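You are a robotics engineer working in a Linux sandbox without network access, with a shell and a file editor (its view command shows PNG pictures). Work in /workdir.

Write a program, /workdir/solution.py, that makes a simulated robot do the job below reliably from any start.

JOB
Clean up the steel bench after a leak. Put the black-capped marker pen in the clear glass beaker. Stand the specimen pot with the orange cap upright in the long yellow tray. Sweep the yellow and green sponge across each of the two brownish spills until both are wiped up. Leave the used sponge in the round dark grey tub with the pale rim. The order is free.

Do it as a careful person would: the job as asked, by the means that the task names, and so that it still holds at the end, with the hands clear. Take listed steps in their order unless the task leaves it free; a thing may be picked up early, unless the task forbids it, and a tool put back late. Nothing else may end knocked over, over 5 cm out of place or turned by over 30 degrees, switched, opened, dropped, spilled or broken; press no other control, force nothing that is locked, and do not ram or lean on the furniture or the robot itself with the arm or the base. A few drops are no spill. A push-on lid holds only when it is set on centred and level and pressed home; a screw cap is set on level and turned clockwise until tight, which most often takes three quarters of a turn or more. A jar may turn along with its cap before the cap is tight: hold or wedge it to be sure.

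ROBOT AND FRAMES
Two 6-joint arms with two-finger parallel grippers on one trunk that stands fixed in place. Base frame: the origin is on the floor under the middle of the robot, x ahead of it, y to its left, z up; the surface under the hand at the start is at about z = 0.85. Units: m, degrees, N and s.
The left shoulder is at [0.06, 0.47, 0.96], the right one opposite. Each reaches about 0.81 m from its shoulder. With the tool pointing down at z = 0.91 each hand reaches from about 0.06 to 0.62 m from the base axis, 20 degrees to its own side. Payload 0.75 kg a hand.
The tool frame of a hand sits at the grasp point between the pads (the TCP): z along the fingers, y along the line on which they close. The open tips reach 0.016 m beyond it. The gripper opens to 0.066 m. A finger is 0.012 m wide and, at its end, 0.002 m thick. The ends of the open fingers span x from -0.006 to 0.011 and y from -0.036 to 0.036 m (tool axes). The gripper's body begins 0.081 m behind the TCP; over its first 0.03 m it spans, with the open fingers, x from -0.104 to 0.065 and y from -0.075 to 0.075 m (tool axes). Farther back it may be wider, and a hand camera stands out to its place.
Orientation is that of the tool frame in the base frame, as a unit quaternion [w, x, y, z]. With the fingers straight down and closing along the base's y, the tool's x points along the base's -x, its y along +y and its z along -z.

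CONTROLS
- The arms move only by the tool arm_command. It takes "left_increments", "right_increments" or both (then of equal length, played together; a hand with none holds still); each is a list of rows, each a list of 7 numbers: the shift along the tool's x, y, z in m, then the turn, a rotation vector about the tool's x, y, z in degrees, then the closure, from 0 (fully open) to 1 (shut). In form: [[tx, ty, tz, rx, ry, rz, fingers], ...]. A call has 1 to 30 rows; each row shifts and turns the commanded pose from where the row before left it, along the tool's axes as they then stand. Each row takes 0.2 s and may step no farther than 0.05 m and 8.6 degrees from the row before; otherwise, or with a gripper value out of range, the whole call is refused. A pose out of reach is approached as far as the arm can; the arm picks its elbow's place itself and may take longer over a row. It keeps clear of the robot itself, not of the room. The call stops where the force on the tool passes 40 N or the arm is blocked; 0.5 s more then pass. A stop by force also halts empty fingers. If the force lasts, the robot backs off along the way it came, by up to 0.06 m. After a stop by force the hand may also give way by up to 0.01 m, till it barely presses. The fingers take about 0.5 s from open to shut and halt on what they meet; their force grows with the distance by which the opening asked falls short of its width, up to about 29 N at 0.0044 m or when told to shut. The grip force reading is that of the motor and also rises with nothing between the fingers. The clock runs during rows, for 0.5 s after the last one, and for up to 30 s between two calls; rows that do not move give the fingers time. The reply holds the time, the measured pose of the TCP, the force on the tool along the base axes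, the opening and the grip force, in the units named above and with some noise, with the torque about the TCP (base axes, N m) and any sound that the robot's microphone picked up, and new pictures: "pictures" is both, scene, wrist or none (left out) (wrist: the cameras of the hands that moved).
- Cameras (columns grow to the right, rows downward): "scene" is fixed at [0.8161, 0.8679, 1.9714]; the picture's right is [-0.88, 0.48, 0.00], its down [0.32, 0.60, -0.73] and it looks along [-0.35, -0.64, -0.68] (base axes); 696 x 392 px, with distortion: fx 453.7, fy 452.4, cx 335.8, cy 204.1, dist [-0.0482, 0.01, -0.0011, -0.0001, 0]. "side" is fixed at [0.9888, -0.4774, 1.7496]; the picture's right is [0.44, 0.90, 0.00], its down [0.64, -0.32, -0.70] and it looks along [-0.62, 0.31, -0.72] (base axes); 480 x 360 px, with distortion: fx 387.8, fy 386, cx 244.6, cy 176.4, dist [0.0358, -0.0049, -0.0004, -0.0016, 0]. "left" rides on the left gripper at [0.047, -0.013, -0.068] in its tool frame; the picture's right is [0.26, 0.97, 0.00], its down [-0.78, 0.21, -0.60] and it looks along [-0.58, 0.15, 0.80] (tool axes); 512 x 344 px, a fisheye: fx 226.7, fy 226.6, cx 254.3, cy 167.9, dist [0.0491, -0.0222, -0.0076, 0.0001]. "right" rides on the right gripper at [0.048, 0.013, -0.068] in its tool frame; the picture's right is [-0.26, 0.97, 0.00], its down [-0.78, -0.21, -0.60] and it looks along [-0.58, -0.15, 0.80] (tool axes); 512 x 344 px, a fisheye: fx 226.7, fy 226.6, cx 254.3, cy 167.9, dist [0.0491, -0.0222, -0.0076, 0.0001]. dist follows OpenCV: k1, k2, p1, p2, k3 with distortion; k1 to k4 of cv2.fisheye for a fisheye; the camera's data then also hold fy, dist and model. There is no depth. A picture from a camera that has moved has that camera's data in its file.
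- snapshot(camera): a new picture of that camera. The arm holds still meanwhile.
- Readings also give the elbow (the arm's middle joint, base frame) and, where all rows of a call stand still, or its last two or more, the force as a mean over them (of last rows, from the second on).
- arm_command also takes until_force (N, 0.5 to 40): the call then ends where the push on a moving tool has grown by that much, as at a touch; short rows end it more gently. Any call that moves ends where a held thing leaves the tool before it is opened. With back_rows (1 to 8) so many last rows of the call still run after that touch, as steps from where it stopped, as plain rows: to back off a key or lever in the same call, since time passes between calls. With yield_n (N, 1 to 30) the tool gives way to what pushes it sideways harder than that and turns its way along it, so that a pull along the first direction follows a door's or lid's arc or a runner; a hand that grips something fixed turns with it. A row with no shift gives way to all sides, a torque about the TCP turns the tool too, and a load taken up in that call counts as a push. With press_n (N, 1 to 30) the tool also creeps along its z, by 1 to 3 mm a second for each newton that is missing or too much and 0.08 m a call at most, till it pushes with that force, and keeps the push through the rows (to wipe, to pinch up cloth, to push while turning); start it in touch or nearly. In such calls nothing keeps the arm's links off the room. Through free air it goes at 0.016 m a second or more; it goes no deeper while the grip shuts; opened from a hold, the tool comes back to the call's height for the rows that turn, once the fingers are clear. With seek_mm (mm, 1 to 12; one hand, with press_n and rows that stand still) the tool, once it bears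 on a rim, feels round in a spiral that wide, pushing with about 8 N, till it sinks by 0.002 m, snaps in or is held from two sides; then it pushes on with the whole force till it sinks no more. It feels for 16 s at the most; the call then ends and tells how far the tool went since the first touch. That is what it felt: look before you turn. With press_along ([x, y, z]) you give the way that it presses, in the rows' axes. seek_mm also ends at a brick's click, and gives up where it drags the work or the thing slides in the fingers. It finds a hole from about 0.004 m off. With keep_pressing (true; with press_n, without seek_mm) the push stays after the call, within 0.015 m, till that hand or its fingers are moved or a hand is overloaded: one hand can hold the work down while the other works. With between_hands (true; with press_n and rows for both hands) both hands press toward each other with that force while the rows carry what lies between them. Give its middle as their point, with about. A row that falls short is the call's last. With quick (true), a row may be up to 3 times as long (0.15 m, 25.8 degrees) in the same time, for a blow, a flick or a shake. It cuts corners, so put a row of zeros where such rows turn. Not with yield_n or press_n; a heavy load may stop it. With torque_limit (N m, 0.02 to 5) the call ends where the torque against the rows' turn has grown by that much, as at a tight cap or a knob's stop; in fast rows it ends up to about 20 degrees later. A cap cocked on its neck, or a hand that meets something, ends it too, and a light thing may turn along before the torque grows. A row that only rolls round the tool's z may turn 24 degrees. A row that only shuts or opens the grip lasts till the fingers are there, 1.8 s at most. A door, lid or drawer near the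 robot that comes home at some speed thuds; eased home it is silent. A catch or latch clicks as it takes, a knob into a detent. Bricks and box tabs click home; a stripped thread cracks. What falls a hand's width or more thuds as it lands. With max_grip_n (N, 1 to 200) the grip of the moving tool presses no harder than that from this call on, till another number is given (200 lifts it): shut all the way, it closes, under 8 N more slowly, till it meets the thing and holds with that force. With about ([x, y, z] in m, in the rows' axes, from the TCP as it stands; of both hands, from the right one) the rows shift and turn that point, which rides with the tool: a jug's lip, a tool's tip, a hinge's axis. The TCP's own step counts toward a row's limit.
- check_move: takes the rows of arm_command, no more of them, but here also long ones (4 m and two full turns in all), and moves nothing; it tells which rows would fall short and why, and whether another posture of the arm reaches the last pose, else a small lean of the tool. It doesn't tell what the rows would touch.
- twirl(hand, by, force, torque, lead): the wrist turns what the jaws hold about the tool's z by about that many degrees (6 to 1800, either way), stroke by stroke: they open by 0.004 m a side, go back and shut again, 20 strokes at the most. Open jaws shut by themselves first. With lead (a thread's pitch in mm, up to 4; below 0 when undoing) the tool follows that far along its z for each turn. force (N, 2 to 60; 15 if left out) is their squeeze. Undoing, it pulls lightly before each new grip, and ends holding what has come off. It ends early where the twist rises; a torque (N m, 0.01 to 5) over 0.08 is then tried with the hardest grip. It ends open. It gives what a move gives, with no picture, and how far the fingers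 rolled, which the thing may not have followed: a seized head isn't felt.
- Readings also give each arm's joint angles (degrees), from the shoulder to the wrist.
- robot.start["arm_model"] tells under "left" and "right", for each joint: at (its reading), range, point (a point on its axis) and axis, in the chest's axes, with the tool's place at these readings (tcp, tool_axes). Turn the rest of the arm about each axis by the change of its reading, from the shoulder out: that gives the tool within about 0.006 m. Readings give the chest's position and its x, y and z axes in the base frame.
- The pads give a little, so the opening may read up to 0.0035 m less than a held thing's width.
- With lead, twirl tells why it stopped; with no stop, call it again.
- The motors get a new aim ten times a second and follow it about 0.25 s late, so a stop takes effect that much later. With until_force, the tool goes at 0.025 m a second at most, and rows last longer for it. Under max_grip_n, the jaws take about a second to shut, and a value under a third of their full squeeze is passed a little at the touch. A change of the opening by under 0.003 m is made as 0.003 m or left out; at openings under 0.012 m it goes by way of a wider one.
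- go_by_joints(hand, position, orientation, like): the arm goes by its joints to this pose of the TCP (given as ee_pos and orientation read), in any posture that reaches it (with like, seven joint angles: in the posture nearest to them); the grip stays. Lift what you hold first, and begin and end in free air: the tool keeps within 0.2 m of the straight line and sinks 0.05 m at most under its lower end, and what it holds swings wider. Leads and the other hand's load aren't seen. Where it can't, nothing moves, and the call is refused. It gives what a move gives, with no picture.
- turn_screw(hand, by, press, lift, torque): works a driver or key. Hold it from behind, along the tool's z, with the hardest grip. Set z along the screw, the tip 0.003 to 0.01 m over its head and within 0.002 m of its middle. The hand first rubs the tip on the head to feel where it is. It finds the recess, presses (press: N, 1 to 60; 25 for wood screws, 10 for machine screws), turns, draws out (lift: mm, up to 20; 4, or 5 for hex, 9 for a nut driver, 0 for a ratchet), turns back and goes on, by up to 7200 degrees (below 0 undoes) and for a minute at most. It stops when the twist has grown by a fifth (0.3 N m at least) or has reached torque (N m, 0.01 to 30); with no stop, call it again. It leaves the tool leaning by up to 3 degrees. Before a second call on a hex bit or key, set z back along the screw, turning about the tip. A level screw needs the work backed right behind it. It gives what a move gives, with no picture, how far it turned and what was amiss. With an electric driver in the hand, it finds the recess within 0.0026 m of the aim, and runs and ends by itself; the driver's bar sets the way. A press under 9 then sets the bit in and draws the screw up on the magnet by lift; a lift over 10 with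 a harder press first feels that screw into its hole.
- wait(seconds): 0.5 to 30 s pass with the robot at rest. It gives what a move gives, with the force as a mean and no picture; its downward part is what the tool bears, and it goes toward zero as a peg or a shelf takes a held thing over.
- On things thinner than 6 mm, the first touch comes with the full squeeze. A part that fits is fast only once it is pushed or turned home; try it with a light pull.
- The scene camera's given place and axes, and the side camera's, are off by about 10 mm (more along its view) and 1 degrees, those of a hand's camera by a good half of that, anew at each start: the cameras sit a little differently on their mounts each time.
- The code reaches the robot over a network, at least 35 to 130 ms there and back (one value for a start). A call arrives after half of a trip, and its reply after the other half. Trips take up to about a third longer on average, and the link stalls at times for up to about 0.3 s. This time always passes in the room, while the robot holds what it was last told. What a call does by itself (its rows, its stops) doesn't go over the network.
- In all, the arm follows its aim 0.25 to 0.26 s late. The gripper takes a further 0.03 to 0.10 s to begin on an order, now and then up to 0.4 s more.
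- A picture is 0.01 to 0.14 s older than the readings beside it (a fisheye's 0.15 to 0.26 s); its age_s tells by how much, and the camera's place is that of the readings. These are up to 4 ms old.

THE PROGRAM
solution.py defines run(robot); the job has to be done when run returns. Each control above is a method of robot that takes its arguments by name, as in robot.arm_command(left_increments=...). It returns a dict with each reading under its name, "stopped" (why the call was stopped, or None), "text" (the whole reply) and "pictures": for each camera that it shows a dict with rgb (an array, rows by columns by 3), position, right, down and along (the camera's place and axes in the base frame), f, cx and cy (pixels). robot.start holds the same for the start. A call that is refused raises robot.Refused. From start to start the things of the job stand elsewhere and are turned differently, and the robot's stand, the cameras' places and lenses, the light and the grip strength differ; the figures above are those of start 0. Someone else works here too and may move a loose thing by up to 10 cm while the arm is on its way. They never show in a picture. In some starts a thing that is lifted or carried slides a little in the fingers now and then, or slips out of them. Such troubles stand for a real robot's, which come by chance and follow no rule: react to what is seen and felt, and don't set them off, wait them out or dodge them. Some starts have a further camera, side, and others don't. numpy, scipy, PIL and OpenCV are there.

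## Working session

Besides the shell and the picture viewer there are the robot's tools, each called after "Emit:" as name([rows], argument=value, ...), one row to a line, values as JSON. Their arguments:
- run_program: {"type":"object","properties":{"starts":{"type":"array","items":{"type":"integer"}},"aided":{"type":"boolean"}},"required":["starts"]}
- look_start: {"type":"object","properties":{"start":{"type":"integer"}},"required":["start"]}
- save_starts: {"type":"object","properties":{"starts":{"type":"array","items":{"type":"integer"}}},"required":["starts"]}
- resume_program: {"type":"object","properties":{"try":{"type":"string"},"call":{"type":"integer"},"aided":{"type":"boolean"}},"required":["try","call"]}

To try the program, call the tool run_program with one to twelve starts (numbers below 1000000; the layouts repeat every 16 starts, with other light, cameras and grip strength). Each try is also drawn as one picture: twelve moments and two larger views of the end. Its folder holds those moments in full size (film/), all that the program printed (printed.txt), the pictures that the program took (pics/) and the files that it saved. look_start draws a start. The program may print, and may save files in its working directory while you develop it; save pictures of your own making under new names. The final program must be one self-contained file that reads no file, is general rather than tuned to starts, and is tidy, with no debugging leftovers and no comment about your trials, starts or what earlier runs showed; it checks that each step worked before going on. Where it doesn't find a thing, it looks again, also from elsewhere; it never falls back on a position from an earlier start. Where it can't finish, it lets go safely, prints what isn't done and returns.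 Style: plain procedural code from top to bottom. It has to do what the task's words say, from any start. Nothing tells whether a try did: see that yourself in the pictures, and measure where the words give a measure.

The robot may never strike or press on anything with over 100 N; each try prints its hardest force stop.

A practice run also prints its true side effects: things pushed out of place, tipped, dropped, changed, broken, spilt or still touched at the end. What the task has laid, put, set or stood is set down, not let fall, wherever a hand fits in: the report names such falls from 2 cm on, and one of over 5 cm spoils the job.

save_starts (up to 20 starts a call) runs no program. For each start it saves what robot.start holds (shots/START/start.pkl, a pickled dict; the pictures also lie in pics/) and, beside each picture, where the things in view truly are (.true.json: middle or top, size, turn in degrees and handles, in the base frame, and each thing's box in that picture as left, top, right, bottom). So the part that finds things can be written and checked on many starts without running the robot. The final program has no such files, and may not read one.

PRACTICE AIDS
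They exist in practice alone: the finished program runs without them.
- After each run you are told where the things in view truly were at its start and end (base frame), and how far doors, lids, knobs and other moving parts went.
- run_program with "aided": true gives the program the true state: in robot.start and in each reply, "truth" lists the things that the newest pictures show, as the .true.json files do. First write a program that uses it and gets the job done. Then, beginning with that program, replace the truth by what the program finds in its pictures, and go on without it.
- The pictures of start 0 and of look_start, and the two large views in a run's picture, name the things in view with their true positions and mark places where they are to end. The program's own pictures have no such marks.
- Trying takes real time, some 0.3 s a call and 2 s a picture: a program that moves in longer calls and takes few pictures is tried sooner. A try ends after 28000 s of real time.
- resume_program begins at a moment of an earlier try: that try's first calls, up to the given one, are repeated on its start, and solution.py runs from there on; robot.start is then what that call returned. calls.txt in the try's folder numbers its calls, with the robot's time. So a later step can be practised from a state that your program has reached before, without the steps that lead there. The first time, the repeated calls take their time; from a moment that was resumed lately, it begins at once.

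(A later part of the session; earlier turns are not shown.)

```bash
cd /workdir; cat src/40_plan.py src/50_camera.py
```

```text
# ---------------------------------------------------------------- planning round the things on the bench

def grid(xs, ys, zs):
    return np.array([[x, y, z] for x in xs for y in ys for z in zs], float)


def finger_points(width, side):
    """Corners of one finger in tool axes: a wedge that thickens and widens toward the hand."""
    sections = ((TIP, -0.0023, 0.0075, 0.001, 0.003), (-0.004, -0.0093, 0.0117, 0.003, 0.011),
                (-0.026, -0.017, 0.0165, 0.005, 0.02), (-0.04, -0.022, 0.024, 0.006, 0.026),
                (-0.065, -0.031, 0.024, 0.008, 0.034))
    points = np.vstack([grid([x0, x1], [inner, outer], [z]) for z, x0, x1, inner, outer in sections])
    points[:, 1] = side * (points[:, 1] + width / 2)
    return points


BODY_POINTS = np.vstack([
    grid([-0.028, 0.0, 0.028], np.linspace(-0.075, 0.075, 7), [-0.081, -0.111]),    # rail
    grid([-0.104, -0.08, -0.055], [-0.023, 0.0, 0.023], [-0.081, -0.125]),          # bracket
    grid([0.035, 0.063], [-0.026, 0.0, 0.026], [-0.064, -0.1]),                     # camera
    grid([-0.035, 0.035], [-0.035, 0.0, 0.035], [-0.14, -0.17, -0.2, -0.23])])      # wrist


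def block(centre, top, radius=0.0, half=(0.0, 0.0), yaw=0.0):
    """An upright obstacle whose footprint is a rectangle grown by a radius."""
    return {'centre': np.array(centre[:2], float), 'top': top, 'radius': radius, 'half': np.array(half), 'yaw': yaw}


def footprint_gap(points, obstacle):
    d = np.abs((points[..., :2] - obstacle['centre']) @ turn(2, obstacle['yaw'])[:2, :2]) - obstacle['half']
    return np.linalg.norm(np.maximum(d, 0), axis=-1) + np.minimum(d.max(-1), 0) - obstacle['radius']


def clearance(hand, poses, obstacles, width=OPEN, load=None):
    """Least distance of the hand, its forearm and its load from the obstacles; negative if a pose is out of reach."""
    shape = np.vstack([finger_points(width, -1), finger_points(width, 1), BODY_POINTS] + ([] if load is None else [load]))
    points, low, before = [], [], None
    for place, axes in poses:
        q = arm_joints(hand, place, axes)
        if joint_room(q) < 0 or (before is not None and np.abs(q - before).max() > 40):
            return -1.0
        before = q
        _, _, elbow, wrist = arm_pose(hand, q)
        forearm = wrist + np.linspace(0, 1, 8)[:, None] * (elbow - wrist) - 0.045 * UP
        points += [place + shape @ axes.T, forearm]
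        low += [place + BODY_POINTS @ axes.T, forearm]
    points = np.vstack(points)
    least = np.vstack(low)[:, 2].min() - BENCH
    for obstacle in obstacles + [block(SHOULDER[h], 1.0, 0.075) for h in HANDS]:
        side, above = footprint_gap(points, obstacle), points[:, 2] - obstacle['top']
        least = min(least, (np.hypot(np.maximum(side, 0), np.maximum(above, 0))
                            + np.minimum(np.maximum(side, above), 0)).min())
    return least


def within_reach(hand, polar):
    """The polar pose, drawn in or pushed out until the arm holds it with ease."""
    for change in sorted(np.arange(-0.3, 0.2, 0.02), key=abs):
        trial = polar + [change, 0, 0, 0, 0]
        if trial[0] > 0.15 and joint_room(arm_joints(hand, *from_polar(hand, trial))) > 5:
            return trial
    return polar


def route(hand, start, goal, blocks, width=OPEN, load=None):
    """The lowest way between two poses that keeps well clear, else the clearest one, and its clearance."""
    a, b = to_polar(hand, start), to_polar(hand, goal)
    blocks = blocks + [block([0, 0], BENCH - 0.01, 2.0)]
    wanted = max(min([0.035] + [clearance(hand, [p], blocks, width, load) - 0.002 for p in (start, goal)]), 0.01)
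    options = [[a, b]]
    for height in (0.94, 0.98, 1.02, 1.06, 1.1, 1.14):
        over = [within_reach(hand, np.array([p[0], p[1], max(p[2], height), p[3], p[4]])) for p in (a, b)]
        options.append([a, *over, b])
        for distance in (0.42, 0.32):
            inner = [within_reach(hand, np.array([distance, *p[1:]])) for p in over]
            upright = [within_reach(hand, np.array([distance, *p[1:4], 0.0])) for p in over]
            options += [[a, over[0], *inner, over[1], b], [a, over[0], *upright, over[1], b]]
    best = [], -1.0
    for corners in options:
        poses = swing(hand, corners)
        room = clearance(hand, poses[1:] or poses, blocks, width, load)
        if room >= wanted:
            return poses, room
        if room > best[1]:
            best = poses, room
    return best


def strain(hand, poses, blocks, width=OPEN, load=None):
    """What it costs to work at these poses: for little room, a joint near its end and a nearly straight arm."""
    joints = np.array([arm_joints(hand, *pose) for pose in poses])
    spare = joint_room(joints)
    room = clearance(hand, poses, blocks, width, load) if spare > 2 else -1.0
    if room < 0.004:
        return np.inf
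    return (max(0.036 - room, 0) / 0.01) ** 2 + (max(14 - spare, 0) / 7) ** 2 + (max(62 - joints[:, 2].min(), 0) / 10) ** 2
# ---------------------------------------------------------------- cameras

def unit(v):
    return v / np.linalg.norm(v, axis=-1, keepdims=True)


def project(pic, points):
    c = (points - pic['at']) @ pic['axes']
    off = np.hypot(c[..., 0], c[..., 1]) + 1e-9
    radius = np.interp(np.arctan2(off, c[..., 2]), pic['angles'], pic['radii'], right=9.0)
    return c[..., :2] * (radius / off)[..., None] * pic['focal'] + pic['middle']


def sample(image, pixels, outside=0):
    pixels = pixels.astype(np.float32)
    return cv2.remap(image, pixels[..., 0], pixels[..., 1], cv2.INTER_LINEAR, borderValue=outside)


def silhouette(points, eye):
    """The corners of a convex body's outline, in order, as seen from the eye."""
    d = unit(points - eye)
    z = unit(d.mean(0))
    x = unit(np.cross(z, [0.31, 0.83, 0.46]))
    flat = np.column_stack([d @ x, d @ np.cross(z, x)]) / np.maximum(d @ z, 0.02)[:, None]
    return points[cv2.convexHull(flat.astype(np.float32), returnPoints=False).ravel()]


def covered(pic, points, margin=2):
    """The pixels that a convex body covers."""
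    corners = (silhouette(points, pic['at']) - pic['at']) @ pic['axes']
    planes = np.cross(corners, np.roll(corners, -1, 0)).astype(np.float32)
    inside = (pic['rays'] @ planes.T > 0).all(-1)
    return cv2.dilate(inside.astype(np.uint8), np.ones((2 * margin + 1,) * 2, np.uint8)) > 0


def read_picture(raw):
    """A camera's geometry, with its picture white-balanced."""
    u, _, v = np.linalg.svd(np.column_stack([raw['right'], raw['down'], raw['along']]))
    k = raw.get('dist', np.zeros(5))
    fisheye = raw.get('model') == 'fisheye'
    angles = np.linspace(0, 1.3 if fisheye else 1.05, 500)
    t = angles if fisheye else np.tan(angles)
    radii = t * np.polyval([k[3], k[2], k[1], k[0], 1] if fisheye else [k[4], k[1], k[0], 1], t * t)
    focal, middle = np.array([raw['f'], raw.get('fy', raw['f'])]), np.array([raw['cx'], raw['cy']])
    rgb = np.asarray(raw['rgb'], np.float32)
    flat = (np.stack(np.meshgrid(np.arange(rgb.shape[1]), np.arange(rgb.shape[0])), -1) - middle) / focal
    off = np.linalg.norm(flat, axis=-1) + 1e-9
    angle = np.interp(off, radii, angles)
    rays = np.dstack([flat * (np.sin(angle) / off)[..., None], np.cos(angle)]).astype(np.float32)
    high, low = rgb.max(-1), rgb.min(-1)
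    grey = (high > 90) & (high < 240) & (low > 0.8 * high)
    if grey.sum() > 500:
        cast = np.median(rgb[grey] / rgb[grey].mean(-1, keepdims=True), 0)
        rgb = np.minimum(rgb / cast, 255 / cast.max())
    return {'at': np.array(raw['position'], float), 'axes': u @ v, 'angles': angles, 'radii': radii, 'focal': focal,
            'middle': middle, 'rays': rays, 'rgb': cv2.GaussianBlur(rgb, (0, 0), 0.7),
            'hidden': (off > 1.11) & fisheye, 'hand': None}


def foam_mask(pic, expected):
    """A squeezed sponge has no fixed shape: its pixels are the patch of its colours that fills most of its place."""
    labels = cv2.connectedComponents(np.uint8(colour_score(pic, 'foam') > 0.55))[1]
    counts = np.bincount(labels[expected], minlength=2)[1:]
    if counts.max() < 0.2 * expected.sum():
        return expected
    mask = np.zeros(labels.shape, np.uint8)
    cv2.fillConvexPoly(mask, cv2.convexHull(cv2.findNonZero(np.uint8(labels == counts.argmax() + 1))), 1)
    return cv2.dilate(mask, np.ones((11, 11), np.uint8)) > 0


def attach_to_hand(pic, hand):
    """Correct a hand camera's place by its measured mount, and mask the fingers and what they hold."""
    place, axes = tcp(hand)
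    shift, twist = rig[hand]['mount']
    pic.update(hand=hand, at=pic['at'] + axes @ shift, axes=axes @ twist @ axes.T @ pic['axes'])
    for side in (-1, 1):
        points = place + finger_points(opening(hand), side) @ axes.T
        pic['hidden'] = pic['hidden'] | covered(pic, points[:12]) | covered(pic, points[8:], 4)
    pic['fingers'] = pic['hidden']
    held = rig[hand]['held']
    if held:
        load = covered(pic, place + load_points(held) @ axes.T, 3)
        pic['hidden'] = pic['hidden'] | (foam_mask(pic, load) if held['name'] == 'sponge' else load)
    rig[hand]['view'] = dict(pic, at=(pic['at'] - place) @ axes, axes=axes.T @ pic['axes'])
    return pic


def share_in_view(hand, pose, points):
    """The share of the points that the hand's camera would see from a pose, past its fingers and its load."""
    view = rig[hand]['view']
    return (sample(np.float32(view['hidden']), project(view, (points - pose[0]) @ pose[1])[None], 1) == 0).mean()


def snapshot(camera):
    rig['reply'] = rig['robot'].wait(seconds=0.5)
    return read_picture(rig['robot'].snapshot(camera=camera)['pictures'][camera])


def look(camera):
    pic = snapshot(camera)
    return attach_to_hand(pic, camera) if camera in HANDS else pic


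# ---------------------------------------------------------------- fitting outlines

def outline_of(*bodies, count=80):
    """For convex bodies: a function that gives points and tangents along their outline from an eye."""
    def outline(eye):
        points, tangents = [], []
        for body in bodies:
            corners = silhouette(body, eye)
            sides = np.roll(corners, -1, 0) - corners
            rays = unit(corners - eye)
            ends = np.r_[0, np.cumsum(np.linalg.norm(np.roll(rays, -1, 0) - rays, axis=1) + 1e-9)]
            n = count // len(bodies)
            at = np.interp((np.arange(n) + 0.5) / n * ends[-1], ends, np.arange(len(ends)))
            i = at.astype(int)
            points.append(corners[i] + (at - i)[:, None] * sides[i])
            tangents.append(unit(sides[i]))
        return np.vstack(points), np.vstack(tangents)
    return outline


def fit_outline(pic, score, outline, centre, axes, spread, reaches=(12, 7, 4, 2), contrast=0.25, line=False):
    """Move a body until its outline lies where the score drops (or, with line, peaks).

    The spread tells how far it is expected to shift (m) and to turn (degrees) about each base axis. Returns its
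    pose, the share of the outline that is in view, and the share of that which the picture bears out.
    """
    hidden = pic['hidden'].astype(np.float32)
    spread = np.r_[spread[:3], np.radians(spread[3:])]
    change = np.zeros(6)

    def placed(x, points):
        return centre + x[:3] + points @ (Rotation.from_rotvec(x[3:]).as_matrix() @ axes).T

    for span in reaches:
        now = Rotation.from_rotvec(change[3:]).as_matrix() @ axes
        points, tangents = outline((pic['at'] - centre - change[:3]) @ now)
        pixels = project(pic, placed(change, points))
        ahead = project(pic, placed(change, points + 1e-4 * tangents)) - pixels
        normals = unit(ahead[:, ::-1] * [1, -1] + 1e-12)
        steps = np.arange(-span - 2, span + 2.1, 0.5)
        track = pixels[:, None] + steps[:, None] * normals[:, None]
        profile, blocked = sample(score, track), sample(hidden, track, 1) > 0
        if line:
            edge = profile[:, 4:-4]
        else:
            edge = (profile[:, :-8] + profile[:, 2:-6] - profile[:, 6:-2] - profile[:, 8:]) / 2
        blocked = blocked[:, :-8] | blocked[:, 4:-4] | blocked[:, 8:]
        edge = np.where(blocked, 0, edge)
        best = (edge * (1 - 0.3 * (steps[4:-4] / span) ** 2)).argmax(1)
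        in_view = ~blocked[:, 2 * span]
        found = edge[np.arange(len(best)), best] > contrast
        if not line:
            colours = sample(pic['rgb'], track)
            slope = np.linalg.norm(colours[:, 2:-6] - colours[:, 6:-2], axis=-1)
            best = (slope * (np.abs(np.arange(slope.shape[1]) - best[:, None]) <= 2)).argmax(1)
        edges = pixels + steps[4:-4][best, None] * normals
        if found.sum() < 6:
            return {'centre': centre, 'axes': axes, 'in_view': in_view.mean(), 'support': 0.0}

        def misses(x):
            return ((project(pic, placed(x, points)) - edges) * normals).sum(1)

        def residuals(x):
            miss = misses(x)[found]
            soft = max(0.7, span / 3)
            return np.r_[np.sign(miss) * np.sqrt(np.log1p((miss / soft) ** 2)), x / spread]

        change = least_squares(residuals, change, x_scale=spread, method='lm', max_nfev=70).x
    good = found & in_view & (np.abs(misses(change)) < 1.5)
    return {'centre': centre + change[:3], 'axes': Rotation.from_rotvec(change[3:]).as_matrix() @ axes,
            'in_view': in_view.mean(), 'support': good.sum() / max(in_view.sum(), 1)}


def fingertip_outline(width):
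    """Points and tangents along the edges by which the hand's camera sees the two fingertips."""
    points, tangents = [], []
    for side in (-1, 1):
        corners = np.array([[0.0145, 0.0181, -0.0218], [0.0065, 0.003, TIP], [0.0065, 0.001, TIP],
                            [-0.0033, 0.001, TIP], [-0.0269, 0.0072, -0.0518]]) + [0.001, width / 2, 0]
        corners[:, 1] *= side
        for i, shares in ((0, np.linspace(0, 0.93, 16)), (2, np.linspace(0.15, 0.85, 8)), (3, np.linspace(0.05, 1, 20))):
            edge = corners[i + 1] - corners[i]
            points += [corners[i] + t * edge for t in shares]
            tangents += [unit(-side * edge)] * len(shares)
    return np.array(points), np.array(tangents)


def measure_mount(hand, pics):
    """Find from the open fingers how the hand's camera really sits. The last picture is of the present pose."""
    place, axes = tcp(hand)
    pic = dict(pics[-1], at=(pics[-1]['at'] - place) @ axes, axes=axes.T @ pics[-1]['axes'])
    brightest = np.max([p['rgb'].max(-1) for p in pics], 0)
    dark = np.clip((140 - brightest) / 60, 0, 1)
    points, tangents = fingertip_outline(opening(hand))
    fits = [fit_outline(pic, dark, lambda eye: (points - pic['at'], tangents), pic['at'] + [dx, 0, dz], np.eye(3),
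                        [0.01, 0.01, 0.015, 0.5, 0.5, 0.5], (30, 20, 12, 6, 3, 2))
            for dx in (-0.005, 0.005) for dz in (-0.008, 0.008)]
    fit = max(fits, key=lambda f: f['support'])
    if fit['support'] > 0.6:
        rig[hand]['mount'] = (pic['at'] - fit['centre']) @ fit['axes'], fit['axes'].T
    return fit['support']
```

```bash
cd /workdir; cat src/60_find.py
```

```text
# ---------------------------------------------------------------- finding the things

def ring(radius, zs=(0.0,), count=40):
    a = np.linspace(0, 2 * np.pi, count, endpoint=False)
    return np.vstack([np.column_stack([radius * np.cos(a), radius * np.sin(a), np.full(count, z)]) for z in zs])


def rounded_box(length, width, zs, radius):
    corners = grid([radius - length / 2, length / 2 - radius], [radius - width / 2, width / 2 - radius], [0.0])
    return np.vstack([ring(radius, zs, 16) + corner for corner in corners])


def rod(radius, xs):
    return ring(radius, xs, 20)[:, [2, 0, 1]]


# The forms in which the things can rest on the bench, and the height of each one's origin. Its x is along its length.
HEIGHT = {'sponge': 0.882, 'sponge on edge': 0.915, 'pot': 0.9145, 'lying pot': 0.871, 'pen': 0.859, 'beaker': 0.945,
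          'tray': 0.886, 'tub': 0.99, 'rack': 0.9}
SPONGE_PAD = rounded_box(0.095, 0.065, (-0.007, 0.0), 0.007)
SPONGE = rounded_box(0.095, 0.065, (-0.032, 0.0), 0.007)
SPONGE_ON_EDGE = rounded_box(0.095, 0.032, (-0.065, 0.0), 0.004)
POT_CAP = ring(0.021, (-0.0065, 0.0065))
POT_BODY = ring(0.017, (-0.0645, -0.0065), 16)
PEN = rod(0.009, (-0.0675, 0.0675))
BEAKER_RIM = ring(0.0345)
TRAY = grid(np.linspace(-0.117, 0.117, 9), [-0.0275, 0.0275], [-0.036, 0.0])
TUB_RIM, TUB_MOUTH = ring(0.106), ring(0.076)
RACK = grid([-0.074, 0.074], [-0.037, 0.037], [-0.05, 0.0])


def ramp(value, low, high):
    return np.clip((value - low) / (high - low), 0, 1)


def colour_score(pic, colour):
    """From 0 to 1: how much each pixel looks like this colour."""
    if colour not in pic:
        hue, saturation, value = cv2.split(cv2.cvtColor(pic['rgb'], cv2.COLOR_RGB2HSV))
        red, green, blue = cv2.split(pic['rgb'])
        if colour == 'green':
            score = ramp(np.minimum(green - red, 1.5 * (green - blue)) / (green + 20), 0.04, 0.26)
        elif colour == 'orange':
            score = ramp(saturation, 0.12, 0.48) * ramp(np.abs(wrap(hue - 22)), 22, 15) * ramp(value, 70, 130)
        elif colour == 'yellow':
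            score = ramp(saturation, 0.25, 0.7) * ramp(np.abs(hue - 46), 18, 11) * ramp(value, 25, 50)
        elif colour == 'foam':
            score = np.maximum(colour_score(pic, 'green'), ramp(saturation, 0.2, 0.5) * ramp(np.abs(hue - 55), 17, 12))
        elif colour == 'blue':
            score = ramp(saturation, 0.25, 0.6) * ramp(np.abs(hue - 217), 20, 12)
        elif colour == 'tan':
            score = ramp(saturation, 0.06, 0.3) * ramp(np.abs(hue - 36), 32, 22) * ramp(value, 80, 120)
        elif colour == 'dark':
            score = np.log(150 / (value + 15))
        else:
            around = cv2.morphologyEx(value, cv2.MORPH_CLOSE, np.ones((9, 9), np.uint8))
            score = ramp(1 - value / (around + 5), 0.04, 0.4) * ramp(value, 20, 50)
        pic[colour] = score.astype(np.float32)
    return pic[colour]


CELL = 0.002
MAP_XY = np.stack(np.meshgrid(np.arange(0.1, 0.8, CELL), np.arange(-0.85, 0.85, CELL)), -1)
OFFSETS = CELL * np.stack(np.meshgrid(np.arange(-24, 25), np.arange(-24, 25)), -1)


def top_view(pic, score, height):
    """The score laid onto the level plane at this height, and where that plane is in view."""
    if height not in pic:
        points = np.dstack([MAP_XY, np.full(MAP_XY.shape[:2], height)])
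        pixels = project(pic, points)
        steep = pic['at'][2] - height > 0.3 * np.linalg.norm(MAP_XY - pic['at'][:2], axis=-1)
        pic[height] = pixels, steep & (sample(pic['hidden'].astype(np.float32), pixels, 1) == 0)
    pixels, in_view = pic[height]
    return sample(score, pixels) * in_view, in_view


def in_work_area(points):
    """Within the arms' reach, and in front of the row of equipment in which the tube rack stands."""
    back = world['rack']['centre'][0] - 0.02 if 'rack' in world else 0.74
    nearest = np.min([np.linalg.norm(points[..., :2] - SHOULDER[h][:2], axis=-1) for h in HANDS], 0)
    return (points[..., 0] < back) & (nearest < 0.78)


def patches(mask, smallest, largest):
    """Connected patches of a top view with an area (m2) in this range: their points, middle and long direction."""
    count, labels, stats, _ = cv2.connectedComponentsWithStats(mask.astype(np.uint8))
    found = []
    for i in sorted(range(1, count), key=lambda i: -stats[i, 4]):
        if smallest < stats[i, 4] * CELL ** 2 < largest:
            points = MAP_XY[labels == i]
            middle, size, angle = cv2.minAreaRect(points.astype(np.float32))
            found.append({'points': points, 'middle': np.array(middle), 'yaw': angle + 90 * (size[1] > size[0])})
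    return found[:8]


def peaks(match, count):
    """The cells of a top view's highest peaks within the work area."""
    match, found = match * in_work_area(MAP_XY), []
    while len(found) < count and match.max() > 0.02:
        found.append(np.unravel_index(match.argmax(), match.shape))
        match[np.linalg.norm(MAP_XY - MAP_XY[found[-1]], axis=-1) < 0.025] = 0
    return found


def mean_over(view, window):
    """A top view averaged over a window, which is given on OFFSETS."""
    return cv2.filter2D(view, -1, np.float32(window) / window.sum())


def mean_over_ring(view, inner, outer):
    radius = np.linalg.norm(OFFSETS, axis=-1)
    return mean_over(view, (radius >= inner) & (radius < outer))


def fit_resting(pic, form, score, outline, middle, yaw, **options):
    """Fit a thing that rests on the bench. Height and tilt give a little, since the camera's pose is not exact."""
    centre = np.array([middle[0], middle[1], HEIGHT[form]])
    give = 0.004 + 0.03 * np.linalg.norm((centre - pic['at'])[:2]) if pic['hand'] else 0.002
    tilt = 1.5 if pic['hand'] else 0.3
    fit = fit_outline(pic, score, outline, centre, turn(2, yaw), [0.04, 0.04, give, tilt, tilt, 25], **options)
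    fit.update(form=form, yaw=bearing(fit['axes'][:, 0]))
    if abs(fit['centre'][2] - centre[2]) > 0.016 + 3 * give or fit['axes'][2, 2] < np.cos(np.radians(11)):
        fit['support'] = 0.0
    return fit


def mean_inside(pic, image, fit, points):
    """Mean of an image over points of a fitted thing, as far as they are in view."""
    pixels = project(pic, fit['centre'] + points @ fit['axes'].T)[None]
    in_view = sample(pic['hidden'].astype(np.float32), pixels, 1) == 0
    return sample(image, pixels)[in_view].mean() if in_view.any() else np.nan


def last_place(name):
    return [(world[name]['centre'], world[name]['yaw'])] if name in world else []


def coloured_candidates(pic, name, form, colour, body, areas, fill=0.5):
    """Fits of a one-coloured body, begun at each patch of its colour and at the place where it last was."""
    score = colour_score(pic, colour)
    view = top_view(pic, score, HEIGHT[form] + body[:, 2].mean())[0]
    mask = cv2.morphologyEx(np.uint8(view > 0.55), cv2.MORPH_CLOSE, np.ones((3, 3), np.uint8))
    seeds = [(p['middle'], p['yaw']) for p in patches(mask, *areas)] + last_place(name)
    if form == 'pot':
        seeds += [(MAP_XY[cell], 0) for cell in peaks(mean_over_ring(view, 0, 0.019) - 0.7 * mean_over_ring(view, 0.027, 0.035), 3)]
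    spans = (25, 14, 8, 4, 2) if pic['hand'] else (6, 4, 2)
    fits = [fit_resting(pic, form, score, outline_of(body), middle, yaw, reaches=spans) for middle, yaw in seeds]
    inner = body.mean(0) + 0.6 * (body - body.mean(0))
    return [f for f in fits if not mean_inside(pic, score, f, inner) < fill]


def sponge_candidates(pic):
    """The sponge is known by its green pad, or by its whole outline where the pad isn't on top."""
    fits = coloured_candidates(pic, 'sponge', 'sponge', 'green', SPONGE_PAD, (0.0015, 0.012), 0.3)
    if not any(f['support'] > 0.8 and f['in_view'] > 0.5 for f in fits):
        for form, body in (('sponge', SPONGE), ('sponge on edge', SPONGE_ON_EDGE)):
            fits += coloured_candidates(pic, 'sponge', form, 'foam', body, (0.002, 0.016))
    return fits


def pen_outline(eye):
    """Points and tangents round the pen's black cap and black plug, where the white barrel doesn't hide them."""
    facing = unit(eye * [0, 1, 1])
    length, side = np.array([1.0, 0, 0]), np.cross([1.0, 0, 0], facing)
    points, tangents = [], []
    for inner, outer, radius, count in ((0.02, 0.0675, 0.009, 14), (-0.0605, -0.0675, 0.008, 2)):
        way = np.sign(outer)
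        beyond = way * (eye[0] - outer) > 0
        for s in (-1, 1):
            points += [x * length + s * radius * side for x in np.linspace(inner, outer, count + 2)[1:-1]]
            tangents += [s * length] * count
        for x, r, flip, sense in ((inner, 0.009, 1, way), (outer, 0.008, -1 if beyond else 1, -way)):
            for a in np.linspace(-1.1, 1.1, 7):
                points.append(x * length + r * (flip * np.cos(a) * facing + np.sin(a) * side))
                tangents.append(sense * (np.cos(a) * side - flip * np.sin(a) * facing))
    return np.array(points), -np.array(tangents)


def looks_like_pen(pic, fit):
    light = pic['rgb'].min(-1)
    cap, barrel = (mean_inside(pic, light, fit, grid(np.linspace(a, b, 8), [-0.005, 0.0, 0.005], [0.004]))
                   for a, b in ((0.03, 0.06), (-0.05, 0.005)))
    return barrel > 110 and cap < 0.65 * barrel


def pen_match(view, yaw):
    """At each place: how far a bar is darker than both its flanks and than a light bar in line with it."""
    bar = mean_over(view, (np.abs(OFFSETS @ turn(2, yaw)[:2, :2]) < [0.017, 0.006]).all(-1))

    def at(x, y):
        return np.roll(bar, tuple(np.int32(np.round(turn(2, yaw)[:2, :2] @ [-x, -y] / CELL))), (1, 0))

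    cap, barrel = at(0.042, 0), np.maximum(at(-0.003, 0), at(-0.04, 0))
    match = np.minimum(cap - np.maximum(at(0.042, -0.02), at(0.042, 0.02)), 0.5 * (cap - barrel))
    return match + np.minimum(np.minimum(at(-0.02, -0.02), at(-0.02, 0.02)) - barrel, 0.4)


def pen_candidates(pic):
    """The pen is a black cap in line with a white barrel and a black plug."""
    dark = colour_score(pic, 'dark')
    view = top_view(pic, dark, HEIGHT['pen'])[0]
    match = np.array([pen_match(view, yaw) for yaw in range(0, 360, 10)])
    seeds = [(MAP_XY[cell], 10 * match[:, cell[0], cell[1]].argmax()) for cell in peaks(match.max(0), 20)]
    seeds = [(middle, yaw) for middle, yaw in seeds
             if looks_like_pen(pic, {'centre': np.r_[middle, HEIGHT['pen']], 'axes': turn(2, yaw)})][:4] + last_place('pen')
    spans = (14, 9, 6, 3, 2) if pic['hand'] else (4, 3, 2)
    fits = [fit_resting(pic, 'pen', dark, pen_outline, middle, yaw, reaches=spans, contrast=0.18) for middle, yaw in seeds]
    return [f for f in fits if looks_like_pen(pic, f)]


def beaker_candidates(pic):
    """Of the glass only the rim shows well: a thin dark ring with the plain bench behind it."""
    line = colour_score(pic, 'line')
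    view = top_view(pic, line, HEIGHT['beaker'])[0]
    match = 2 * mean_over_ring(view, 0.0325, 0.0365) - mean_over_ring(view, 0.023, 0.029) - mean_over_ring(view, 0.04, 0.046)
    seeds = [(MAP_XY[cell], 0) for cell in peaks(match, 4)] + last_place('beaker')
    fits = [fit_resting(pic, 'beaker', line, outline_of(BEAKER_RIM), middle, 0, reaches=(7, 4, 2), line=True)
            for middle, _ in seeds]
    return [f for f in fits if mean_inside(pic, line, f, np.vstack([ring(0.028), ring(0.041)]))
            < 0.35 * mean_inside(pic, line, f, BEAKER_RIM)]


def tub_candidates(pic):
    """The tub is a wide dark mouth inside a pale ring."""
    dark = np.float32(ramp(pic['rgb'].max(-1), 150, 70))
    mask = cv2.morphologyEx(np.uint8(top_view(pic, dark, HEIGHT['tub'])[0] > 0.5), cv2.MORPH_OPEN, np.ones((7, 7), np.uint8))
    seeds = [(p['middle'], 0) for p in patches(mask, 0.005, 0.025)] + last_place('tub')
    spans = (40, 20, 10, 5, 3) if pic['hand'] else (8, 4, 2)
    fits = [fit_resting(pic, 'tub', dark, outline_of(TUB_MOUTH), middle, 0, reaches=spans) for middle, _ in seeds]
    return [f for f in fits if mean_inside(pic, dark, f, ring(0.092)) < 0.3 and mean_inside(pic, dark, f, ring(0.069)) > 0.7]


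def candidates(pic, name):
    if name == 'pot':
        return coloured_candidates(pic, name, name, 'orange', POT_CAP, (0.0006, 0.006))
    if name == 'tray':
        return coloured_candidates(pic, name, name, 'yellow', TRAY, (0.006, 0.05), 0.2)
    if name == 'rack':
        return coloured_candidates(pic, name, name, 'blue', RACK, (0.005, 0.035))
    return {'sponge': sponge_candidates, 'pen': pen_candidates, 'beaker': beaker_candidates, 'tub': tub_candidates}[name](pic)
```

```bash
cd /workdir; cat src/70_track.py src/75_spill.py
```

```text
# ---------------------------------------------------------------- keeping track of the things

SURE = {'rack': 0.6, 'tub': 0.7, 'tray': 0.7, 'beaker': 0.78, 'pot': 0.9, 'sponge': 0.85, 'pen': 0.8}
LEAST_VIEW = {'rack': 0.3, 'tub': 0.12, 'tray': 0.12, 'beaker': 0.18, 'pot': 0.3, 'sponge': 0.3, 'pen': 0.3}
SYMMETRY = {'rack': 180, 'tray': 180, 'sponge': 180, 'sponge on edge': 180, 'pen': 360, 'lying pot': 360}


def apart(a, b):
    return np.linalg.norm((a['centre'] - b['centre'])[:2])


def turned(a, b):
    """Degrees by which a thing is turned from one sighting to another."""
    return wrap(b['yaw'] - a['yaw'], SYMMETRY[b['form']]) if b['form'] in SYMMETRY else 0.0


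def alike(a, b):
    return a['form'] == b['form'] and apart(a, b) < 0.042 and abs(turned(a, b)) < 20


def resting(form, place, yaw, doubt=0.01):
    return {'form': form, 'centre': np.r_[place[:2], HEIGHT[form]], 'yaw': yaw * (form in SYMMETRY), 'doubt': doubt}


def doubt(pic, point):
    """About how far off a picture places this point."""
    return 0.003 + (0.06 * np.sum((point - pic['at']) ** 2) / (pic['at'][2] - BENCH) if pic['hand'] else 0.022)


def sighting(pic, name):
    """The best fit that convinces on its own, or a fair one that lies where the thing was. Else None."""
    old, good = world.get(name), []
    for fit in candidates(pic, name):
        if name == 'tray' and old and fit['in_view'] < 0.6:     # with its ends hidden it can't be placed lengthways
            fit['centre'] = fit['centre'] - along(fit['yaw']) * ((fit['centre'] - old['centre']) @ along(fit['yaw']))
        fit['expected'] = old is not None and alike(old, fit)
        if fit['expected']:
            convincing = fit['support'] > SURE[name] - 0.2 * min(2 * fit['in_view'], 1) and fit['in_view'] > LEAST_VIEW[name]
        else:
            convincing = fit['support'] > SURE[name] and fit['in_view'] > 0.8
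        if convincing and (name == 'rack' or in_work_area(fit['centre'])):
            good.append(fit)
    if not good:
        return None
    fit = max(good, key=lambda f: f['support'] * np.sqrt(f['in_view']))
    fit['yaw'] = old['yaw'] + turned(old, fit) if fit['expected'] else fit['yaw'] * (fit['form'] in SYMMETRY)
    fit['doubt'] = doubt(pic, fit['centre']) / fit['in_view']
    return fit


def agree(name, pics):
    """Place a thing where most of the pictures put it."""
    world.pop(name, None)
    fits = [fit for fit in (sighting(pic, name) for pic in pics) if fit]
    groups = [[g for g in fits if alike(f, g)] for f in fits]
    if groups:
        group = max(groups, key=lambda group: sum(f['support'] ** 4 / f['doubt'] for f in group))
        weights = [f['doubt'] ** -2 for f in group]
        centre = np.average([f['centre'] for f in group], 0, weights)
        yaw = group[0]['yaw'] + np.average([turned(group[0], f) for f in group], 0, weights)
        world[name] = resting(group[0]['form'], centre, yaw, sum(weights) ** -0.5)


def update(pic, target=None):
    """Take in what a picture shows. Returns the sighting of the target, which always counts."""
    seen = None
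    for name in [n for n in SURE if n in world and not world[n].get('away')]:
        old = world[name]
        old['doubt'] *= 1.1
        if name == target or pic['hand'] is None or np.linalg.norm(old['centre'] - pic['at']) < 0.42:
            fit = sighting(pic, name)
            if fit and name == target:
                world[name] = seen = dict(old, lost=False, **fit)
            elif fit and (fit['doubt'] < old['doubt'] if fit['expected'] else name != 'rack' and apart(fit, old) < 0.14):
                world[name] = dict(old, **resting(fit['form'], fit['centre'], fit['yaw'], fit['doubt']))
    return seen


def obstacles(ignore=()):
    """What stands on the bench, as blocks."""
    sizes = {'tub': (0.99, 0.108, (0, 0)), 'tray': (0.892, 0, (0.122, 0.028)), 'beaker': (0.945, 0.038, (0, 0)),
             'pot': (0.925, 0.021, (0, 0)), 'lying pot': (0.892, 0.021, (0.05, 0)), 'pen': (0.868, 0.009, (0.06, 0)),
             'sponge': (0.882, 0, (0.048, 0.033)), 'sponge on edge': (0.915, 0, (0.048, 0.016))}
    if world.get('beaker', {}).get('filled'):
        sizes['beaker'] = (0.985, 0.065, (0, 0))
    things = [world[name] for name in sizes if name in world and name not in ignore]
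    blocks = [block(thing['centre'], *sizes[thing['form']], thing['yaw']) for thing in things if not thing.get('away')]
    if 'rack' in world:
        x, y = world['rack']['centre'][:2]
        blocks += [block([x, y], 0.957, 0, (0.028, 0.065)), block([x + 0.46, y], 0.9, 0, (0.5, 1.5)),
                   block([x + 0.56, y], 1.0, 0, (0.5, 1.5)), block([x + 0.48, y - 1.08], 1.2, 0, (0.5, 0.5))]
    return blocks
# ---------------------------------------------------------------- finding the spills

def stains(pic, level, smallest):
    """Brownish patches on the bare bench."""
    score = colour_score(pic, 'tan').copy()
    for name, radius, top in (('pot', 0.035, 0.925), ('sponge', 0.068, 0.885), ('tub', 0.12, 0.995)):
        if name in world and not world[name].get('away'):
            score[covered(pic, np.r_[world[name]['centre'][:2], 0] + ring(radius, (BENCH - 0.02, top), 12))] = 0
    view, in_view = top_view(pic, score, BENCH)
    mask = (view > level) & in_work_area(MAP_XY + [0.04, 0])
    if 'tray' in world:
        mask &= footprint_gap(MAP_XY, block(world['tray']['centre'], 0, 0, (0.122, 0.028), world['tray']['yaw'])) > 0.05
    found = patches(cv2.morphologyEx(np.uint8(mask), cv2.MORPH_CLOSE, np.ones((5, 5), np.uint8)), smallest, 0.01)
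    unseen = MAP_XY[cv2.morphologyEx(np.uint8(in_view), cv2.MORPH_GRADIENT, np.ones((3, 3), np.uint8)) > 0]
    for patch in found:
        patch['whole'] = np.linalg.norm(unseen[:, None] - patch['points'][::7], axis=-1).min(initial=1) > 0.006
        patch['doubt'] = doubt(pic, np.r_[patch['middle'], BENCH])
    return found


def find_spills(pics):
    """The two brownish patches on which the pictures agree best, each as the points that it covers."""
    found = [patch for pic in pics for patch in stains(pic, 0.45, 0.0008)]
    spills = []
    while found and len(spills) < 2:
        groups = [[q for q in found if np.linalg.norm(q['middle'] - p['middle']) < 0.05] for p in found]
        group = max(groups, key=lambda group: sum(len(p['points']) for p in group))
        weights = [(len(p['points']) / p['doubt']) ** 2 * (1 if p['whole'] else 0.1) for p in group]
        middle = np.average([p['middle'] for p in group], 0, weights)
        best = group[np.argmax(weights)]
        spills.append(best['points'] + middle - best['middle'])
        found = [p for p in found if np.linalg.norm(p['middle'] - middle) > 0.07]
    return spills
```

```bash
cd /workdir; cat src/80_act.py
```

```text
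# ---------------------------------------------------------------- going and looking

PARK = {'left': (np.array([0.32, 0.47, 1.14]), tool_axes(0, 0)), 'right': (np.array([0.32, -0.47, 1.14]), tool_axes(0, 0))}
SURVEY = {'right': ((0.3, -0.35, 10, 0), (0.3, -0.14, 20, 0), (0.38, -0.2, 15, 10)),    # x, y, heading, lean
          'left': ((0.3, 0.13, -20, 0), (0.39, 0.19, -15, 10), (0.37, 0.32, -10, 0), (0.44, 0.44, 0, 0), (0.29, 0.45, 0, 0))}


def load_points(held):
    return None if held is None else held['centre'] + GRIP[held['name']]['shape'] @ held['axes'].T


def holder(name):
    return next((hand for hand in HANDS if rig[hand]['held'] and rig[hand]['held']['name'] == name), None)


def way_to(hand, pose):
    return route(hand, tcp(hand), pose, obstacles(), opening(hand), load_points(rig[hand]['held']))


def go(hand, pose):
    """Go round the obstacles to a pose, with the other arm out of the way."""
    other = HANDS[hand == 'left']
    if pose is not PARK[hand] and np.linalg.norm(tcp(other)[0] - PARK[other][0]) > 0.03:
        go(other, PARK[other])
    poses, room = way_to(hand, pose)
    if room < 0:
        raise Trouble('no clear way for the %s hand' % hand)
    move(hand, poses)


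def go_to_best(hand, options):
    """Go to the cheapest of the options (cost, pose, details) to which there is a way. Returns its details.

    Poses from which the work has gone wrong before cost more.
    """
    def total(option):
        place, axes = option[1]
        return option[0] + 3 * sum(np.linalg.norm(place - p) < 0.03 and np.linalg.norm(axes - a) < 0.7 for p, a in rig['shunned'])

    for _, pose, details in sorted([option for option in options if option[0] < np.inf], key=total)[:12]:
        if way_to(hand, pose)[1] > 0.003:
            rig['chosen'] = pose
            go(hand, pose)
            return details
    raise Trouble('no room for the %s hand to work in' % hand)


def look_at(hand, points, distance=0.17, unlike=None):
    """Take a picture from where the points are best in view, and not from a place near to unlike."""
    middle, options = points.mean(0), []
    blocks, load = obstacles(), load_points(rig[hand]['held'])
    for heading in bearing(middle - SHOULDER[hand]) + np.arange(-90, 91, 30):
        for lean in (-12, 0, 15, 30):
            for aside in (0.0, -0.1, 0.1) if rig[hand]['held'] else (0.0,):
                axes = tool_axes(heading, lean)
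                pose = middle - axes @ [0, aside, distance], axes
                cost = strain(hand, [pose], blocks, opening(hand), load) + abs(lean) / 15
                cost += 20 * (1 - share_in_view(hand, pose, points)) + np.linalg.norm(axes - tcp(hand)[1]) / 2
                if unlike is not None:
                    cost += 60 * max(0.13 - np.linalg.norm(pose[0] - unlike), 0)
                options.append((cost, pose, None))
    go_to_best(hand, options)
    return look(hand)


def sweep(hand):
    """Pictures of the hand's half of the bench; the first ones also serve to measure how its camera sits."""
    pics, plain = [], [read_picture(rig['robot'].start['pictures'][hand])]
    aside = (0, 1, -1)[rig['surveys'] % 3]
    for x, y, heading, lean in SURVEY[hand]:
        go(hand, (np.array([x, y + 0.03 * aside, 1.13]), tool_axes(heading + 25 * aside, lean)))
        plain.append(snapshot(hand))
        if not rig[hand]['measured'] and len(plain) > 2:
            rig[hand]['measured'] = measure_mount(hand, plain) > 0.8
        pics.append((plain[-1], rig['reply']))
    now = rig['reply']
    for pic, rig['reply'] in pics:
        attach_to_hand(pic, hand)
    rig['reply'] = now
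    return [pic for pic, _ in pics]


def fixed_pictures():
    return [look(camera) for camera in rig['robot'].start['pictures'] if camera not in HANDS]


def survey(names):
    """Look over the whole bench, each time from other places, and place these things anew. Returns the pictures."""
    pics = sweep('right') + sweep('left') + fixed_pictures()
    rig['surveys'] += 1
    for name in names:
        agree(name, pics)
    return pics


def nearest_hand(point):
    return min(HANDS, key=lambda hand: np.linalg.norm(point[:2] - SHOULDER[hand][:2]))


def find_again(name):
    """Look for a thing round the place where it last was, then all over the bench."""
    if name in world:
        point = np.r_[world.pop(name)['centre'][:2], BENCH]
        hand = nearest_hand(point)
        pics = [look_at(hand, point + ring(0.09, count=12), 0.24)]
        pics.append(look_at(hand, point + ring(0.09, count=12), 0.24, tcp(hand)[0]))
        agree(name, pics + fixed_pictures())
    if name not in world:
        survey([name])
    if name not in world:
        raise Trouble('the %s is nowhere to be seen' % name)


def locate(name):
    """A thing as it was last seen; one that has been missed is looked for first."""
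    if name not in world or world[name].get('lost'):
        find_again(name)
    return world[name]


def confirmed(name, test):
    """Whether one of up to three pictures of a thing, taken from different places, passes the test."""
    hand = nearest_hand(locate(name)['centre'])
    for count in range(3):
        points = world[name]['centre'] + ring(0.04, count=8)
        pic = look_at(hand, points, 0.13, tcp(hand)[0]) if count else look(hand)
        if update(pic, name) and test(pic):
            return True
    return False


def is_inside(name, vessel, test):
    """Whether a thing that was last seen at a vessel, and is now neither held nor on the bench, shows in it."""
    thing = world.get(name, {})
    if holder(name) or not thing.get('lost') or vessel not in world or apart(thing, world[vessel]) > 0.15:
        return False
    thing['away'] = confirmed(vessel, test)
    return thing['away']


def home_in(hand, name, path_for):
    """From the first pose of a path to its second, which follow the thing as the hand's camera sees it."""
    for step in range(6):
        before = world[name]
        pic = look(hand)
        if rig[hand]['held']:
            measure_load(hand, pic)
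        if not update(pic, name):
            world[name]['lost'] = True
            raise Trouble('the %s is not where it was' % name)
        if apart(before, world[name]) > 0.045 or (step and apart(before, world[name]) > 0.025):
            raise Trouble('the %s has been moved' % name)
        path = path_for(world[name])
        off = path[1][0] - tcp(hand)[0]
        if step and np.linalg.norm(off[:2]) < 0.004 and abs(off[2]) < 0.01:
            return path
        reach(hand, path[1])
    raise Trouble('the hand does not come to rest over the %s' % name)


# ---------------------------------------------------------------- taking hold

# For each thing: the opening on the way in and when shut, the squeeze, the opening read in a hold, its outer points.
GRIP = {'pot': {'open': OPEN, 'shut': 0.0, 'force': 18, 'reads': (0.028, 0.047),
                'shape': np.vstack([ring(0.021, (0.0065, -0.0065), 12), ring(0.017, (-0.035, -0.0645), 12)])},
        'pen': {'open': 0.046, 'shut': 0.0, 'force': 22, 'reads': (0.011, 0.025),
                'shape': ring(0.009, np.linspace(-0.0675, 0.0675, 7), 6)[:, [2, 0, 1]]},
        'sponge': {'open': OPEN, 'shut': 0.038, 'force': 200, 'reads': (0.03, 0.05),
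                   'shape': grid(np.linspace(-0.0475, 0.0475, 5), [-0.0325, 0, 0.0325], [-0.032, 0])}}


def grasps(name):
    """Ways to take a thing: the heading from its own, the lean, how far ahead of its middle, and a cost."""
    if name == 'pot':
        return [{'turn': t, 'lean': lean, 'shift': 0.0, 'cost': abs(lean - 15) / 15}
                for t in range(0, 360, 15) for lean in (5, 15, 25, 35, 45)]
    if name == 'pen':
        return [{'turn': t, 'lean': lean, 'shift': shift, 'cost': abs(lean - 25) / 15 + t / 180}
                for t in (0, 180) for lean in (-15, 0, 10, 20, 30) for shift in (-0.05, -0.02, 0.02)]
    return [{'turn': t, 'lean': lean, 'shift': 0.0, 'side': side, 'cost': abs(lean - 20) / 15}
            for t in (0, 180) for lean in (0, 10, 20, 28, 36) for side in (-1, 1)]


def grasp_path(name, thing, grasp):
    """Two poses to look from, and the poses from there to the hold.

    The sponge is as wide as the open fingers. So the hand rolls aside, puts one finger down beside it, nudges it
    with that finger and only then rolls level, which brings the other finger down clear of its edge.
    """
    heading = thing['yaw'] + grasp['turn']
    axes = tool_axes(heading, grasp['lean'])
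    point = thing['centre'] + grasp['shift'] * along(heading)
    if name != 'sponge':
        hold = point - axes @ [0.002, 0, 0.002 if name == 'pot' else 0.009], axes
        return [shifted(hold, back=0.1), shifted(hold, back=0.042 if name == 'pot' else 0.03), hold]
    side, path = grasp['side'], []
    point = point + 0.008 * np.tan(np.radians(grasp['lean'])) * along(heading)
    for gap, depth, roll in ((0.007, -0.008, 14), (0.007, 0.008, 14), (-0.004, 0.008, 14), (-0.005, 0.008, 7),
                             (-0.007, 0.008, 0), (-0.007, 0.022, 0)):
        rolled = Rotation.from_rotvec(np.radians(-side * roll) * along(heading)).as_matrix() @ axes
        tip = point + side * (0.0325 + gap) * along(heading + 90) - depth * UP
        path.append((tip - rolled @ [0.003, side * 0.034, TIP], rolled))
    return [shifted(path[-1], back=0.11)] + path


def hold_of(name, thing, pose):
    """A thing's pose in the axes of a tool that has shut on it."""
    heading = heading_and_lean(pose[1])[0]
    yaw = heading + (180 * round(wrap(thing['yaw'] - heading) / 180) if name == 'pen' else 0)
    return {'name': name, 'centre': (thing['centre'] - pose[0]) @ pose[1] * [1, 0, 1], 'axes': pose[1].T @ turn(2, yaw)}


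def pose_with(held, centre, heading, lean):
    """The tool's pose that puts the middle of its load there."""
    axes = tool_axes(heading, lean)
    return centre - axes @ held['centre'], axes


def lean_for(up):
    """The lean at which this direction in the tool's axes points up."""
    return np.degrees(np.arctan2(-up[0], -up[2]))


def measure_load(hand, pic):
    """A pen can turn and slide in the fingers: fit it anew."""
    held, (place, axes) = rig[hand]['held'], tcp(hand)
    if held['name'] != 'pen':
        return
    local = dict(rig[hand]['view'], hidden=pic['fingers'])
    pivot, fits = np.array([0.002, 0, 0.01]), []
    for pitch in (0, -8, 8, -18, 18, -30, 30):
        centre = pivot + turn(1, pitch) @ (held['centre'] - pivot)
        fits.append(fit_outline(local, colour_score(pic, 'dark'), pen_outline, centre, turn(1, pitch) @ held['axes'],
                                [0.006, 0.002, 0.006, 2, 6, 2], (12, 7, 4, 2), 0.18))
    fit = max(fits, key=lambda f: f['support'] * f['in_view'])
    if fit['support'] > 0.6 and fit['in_view'] > 0.4:
        held.update(centre=fit['centre'], axes=fit['axes'])


def pick(hand, name, options):
    """Take a thing with the best of these grasps (cost, grasp) and lift it."""
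    set_fingers(hand, GRIP[name]['open'])
    grasp = go_to_best(hand, [(cost, grasp_path(name, world[name], g)[0], g) for cost, g in options])
    path = home_in(hand, name, lambda thing: grasp_path(name, thing, grasp))
    if clearance(hand, path[2:], obstacles([name]), opening(hand)) < 0:
        raise Trouble('no room for the fingers at the %s' % name)
    if name == 'pen':
        move_through(hand, [shifted(path[2], up=0.008)])
        lower(hand, shifted(path[2], up=-0.014))
        move(hand, [shifted(tcp(hand), up=0.001)])
    elif name == 'pot':
        reach(hand, path[2])
    else:
        for corners in (path[2:3], path[3:4], path[4:6], path[6:]):
            move_through(hand, corners)
        fit = update(look(hand), name)
        if not fit or fit['support'] < 0.7 or abs((fit['centre'] - tcp(hand)[0]) @ tcp(hand)[1][:, 1]) > 0.006:
            raise Trouble('a finger caught on the sponge')
    set_fingers(hand, GRIP[name]['shut'], GRIP[name]['force'])
    rig[hand]['held'] = hold_of(name, world[name], tcp(hand))
    world[name]['away'] = True
    if not grips(hand):
        raise Trouble('the fingers missed the %s' % name)
    move_through(hand, [shifted(tcp(hand), up=0.045)])
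    measure_load(hand, look(hand))


def let_go(hand):
    """Stop pressing, open the fingers, and note the thing where they held it."""
    follow(hand, [tcp(hand)])
    held, (place, axes) = rig[hand]['held'], tcp(hand)
    rig[hand]['held'] = None
    set_fingers(hand, OPEN)
    world[held['name']] = {'centre': place + axes @ held['centre'], 'doubt': 0.01,
                           'yaw': bearing((axes @ held['axes'])[:, 0]) * (held['name'] in SYMMETRY)}


def set_down(hand, pose):
    """Lower the load until it rests at about this pose."""
    move_through(hand, [shifted(pose, up=0.016)])
    if not lower(hand, shifted(pose, up=-0.025)):
        raise Trouble('nothing bears the %s' % rig[hand]['held']['name'])


def put_on_bench(hand, spots):
    """Lay or stand the load at the best of these spots (cost, spot), and draw the hand away."""
    held = rig[hand]['held']
    pose = go_to_best(hand, [(extra + cost, shifted(pose, up=0.045), pose)
                             for extra, spot in spots for cost, pose in bench_poses(hand, held, spot)])
    set_down(hand, pose)
    let_go(hand)
    move_through(hand, [shifted(tcp(hand), back=0.04), shifted(tcp(hand), back=0.08, up=0.02)])


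def bench_poses(hand, held, spot):
    """Poses, with their cost, that rest a load at a spot."""
    name, lean = held['name'], lean_for(held['axes'][:, 2])
    if name == 'pot':
        headings = bearing(spot['centre'] - SHOULDER[hand]) + np.arange(-150, 151, 30)
    else:
        ahead = bearing((tool_axes(0, lean) @ held['axes'])[:, 0])
        headings = spot['yaw'] - ahead + np.arange(0, 360, SYMMETRY[name])
    poses = [pose_with(held, spot['centre'], heading, lean) for heading in headings]
    blocks = obstacles([name])
    return [(strain(hand, [pose, shifted(pose, back=0.08, up=0.02)], blocks, OPEN, load_points(held)), pose) for pose in poses]


def rated_grasps(hand, name, thing, use):
    """The grasps that are possible, cheapest first, with the cost of what is then done with that hold."""
    blocks, rated = obstacles([name]), []
    for grasp in grasps(name):
        path = grasp_path(name, thing, grasp)
        cost = grasp['cost'] + strain(hand, path[:3] + path[-1:], blocks, GRIP[name]['open'])
        if cost < np.inf:
            rated.append((cost + use(hand, hold_of(name, thing, path[-1])), grasp))
    return sorted([option for option in rated if option[0] < np.inf], key=lambda option: option[0])


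def remembered(use):
    """The same cost function, worked out once for each kind of hold."""
    known = {}

    def cost(hand, held):
        key = hand, tuple(np.round(held['centre'], 3) + 0), tuple(np.round(held['axes'][:, 0], 2) + 0)
        if key not in known:
            known[key] = use(hand, held)
        return known[key]
    return cost


def free_spots(name, hand):
    """Clear places on the bench that lie handy for this hand and near to the thing."""
    back = world['rack']['centre'][0] - 0.11
    points = grid(np.arange(world['front'], max(back, world['front'] + 0.01), 0.03), np.arange(-0.3, 0.5, 0.03), [HEIGHT[name]])
    gaps = np.min([footprint_gap(points, b) for b in obstacles([name])]
                  + [np.linalg.norm(points[:, None, :2] - spill[::9], axis=-1).min(1) + 0.02 for spill in world['spills']], 0)
    reaches = [np.linalg.norm((points - SHOULDER[h])[:, :2], axis=1) for h in (hand, nearest_hand(world[name]['centre']))]
    costs = np.maximum(0.12 - gaps, 0) + sum(np.maximum(r - 0.52, 0) + np.maximum(0.3 - r, 0) for r in reaches)
    costs += 0.1 * np.linalg.norm(points - world[name]['centre'], axis=1)
    turns = (0,) if name == 'pot' else (0, -35, 35, 90)
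    return [{'centre': points[i], 'yaw': (bearing(points[i] - SHOULDER[hand]) + t) * (name != 'pot')}
            for i in np.argsort(costs)[:10] if gaps[i] > 0.07 for t in turns]


def spots_for(hand, name, use):
    """Free spots on the bench, each with the cost of taking the thing from there."""
    return [(min([cost for cost, _ in rated_grasps(hand, name, spot, use)], default=np.inf), spot)
            for spot in free_spots(name, hand)]


def take(hand, name, use):
    """Have a thing in this hand, in a hold that suits its use, and return that hold.

    If the thing lies badly for that, either hand first moves it to a better spot.
    """
    use, other = remembered(use), holder(name)
    if other == hand and use(hand, rig[hand]['held']) < 25:
        return rig[hand]['held']
    if other:
        put_on_bench(other, spots_for(hand, name, use))
    for _ in range(3):
        direct = rated_grasps(hand, name, locate(name), use)
        least, relay = direct[0][0] - 6 if direct else np.inf, None
        for after, spot in spots_for(hand, name, use) if least > 2 else []:
            for carrier in HANDS if after < least else []:
                first = rated_grasps(carrier, name, world[name],
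                                     remembered(lambda h, held: min(cost for cost, _ in bench_poses(h, held, spot))))
                if first and first[0][0] + after < least:
                    least, relay = first[0][0] + after, (carrier, first, spot)
        if relay is None:
            break
        pick(relay[0], name, relay[1])
        put_on_bench(relay[0], [(0, relay[2])])
    if not direct:
        raise Trouble('no way to take the %s' % name)
    pick(hand, name, direct)
    return rig[hand]['held']
```

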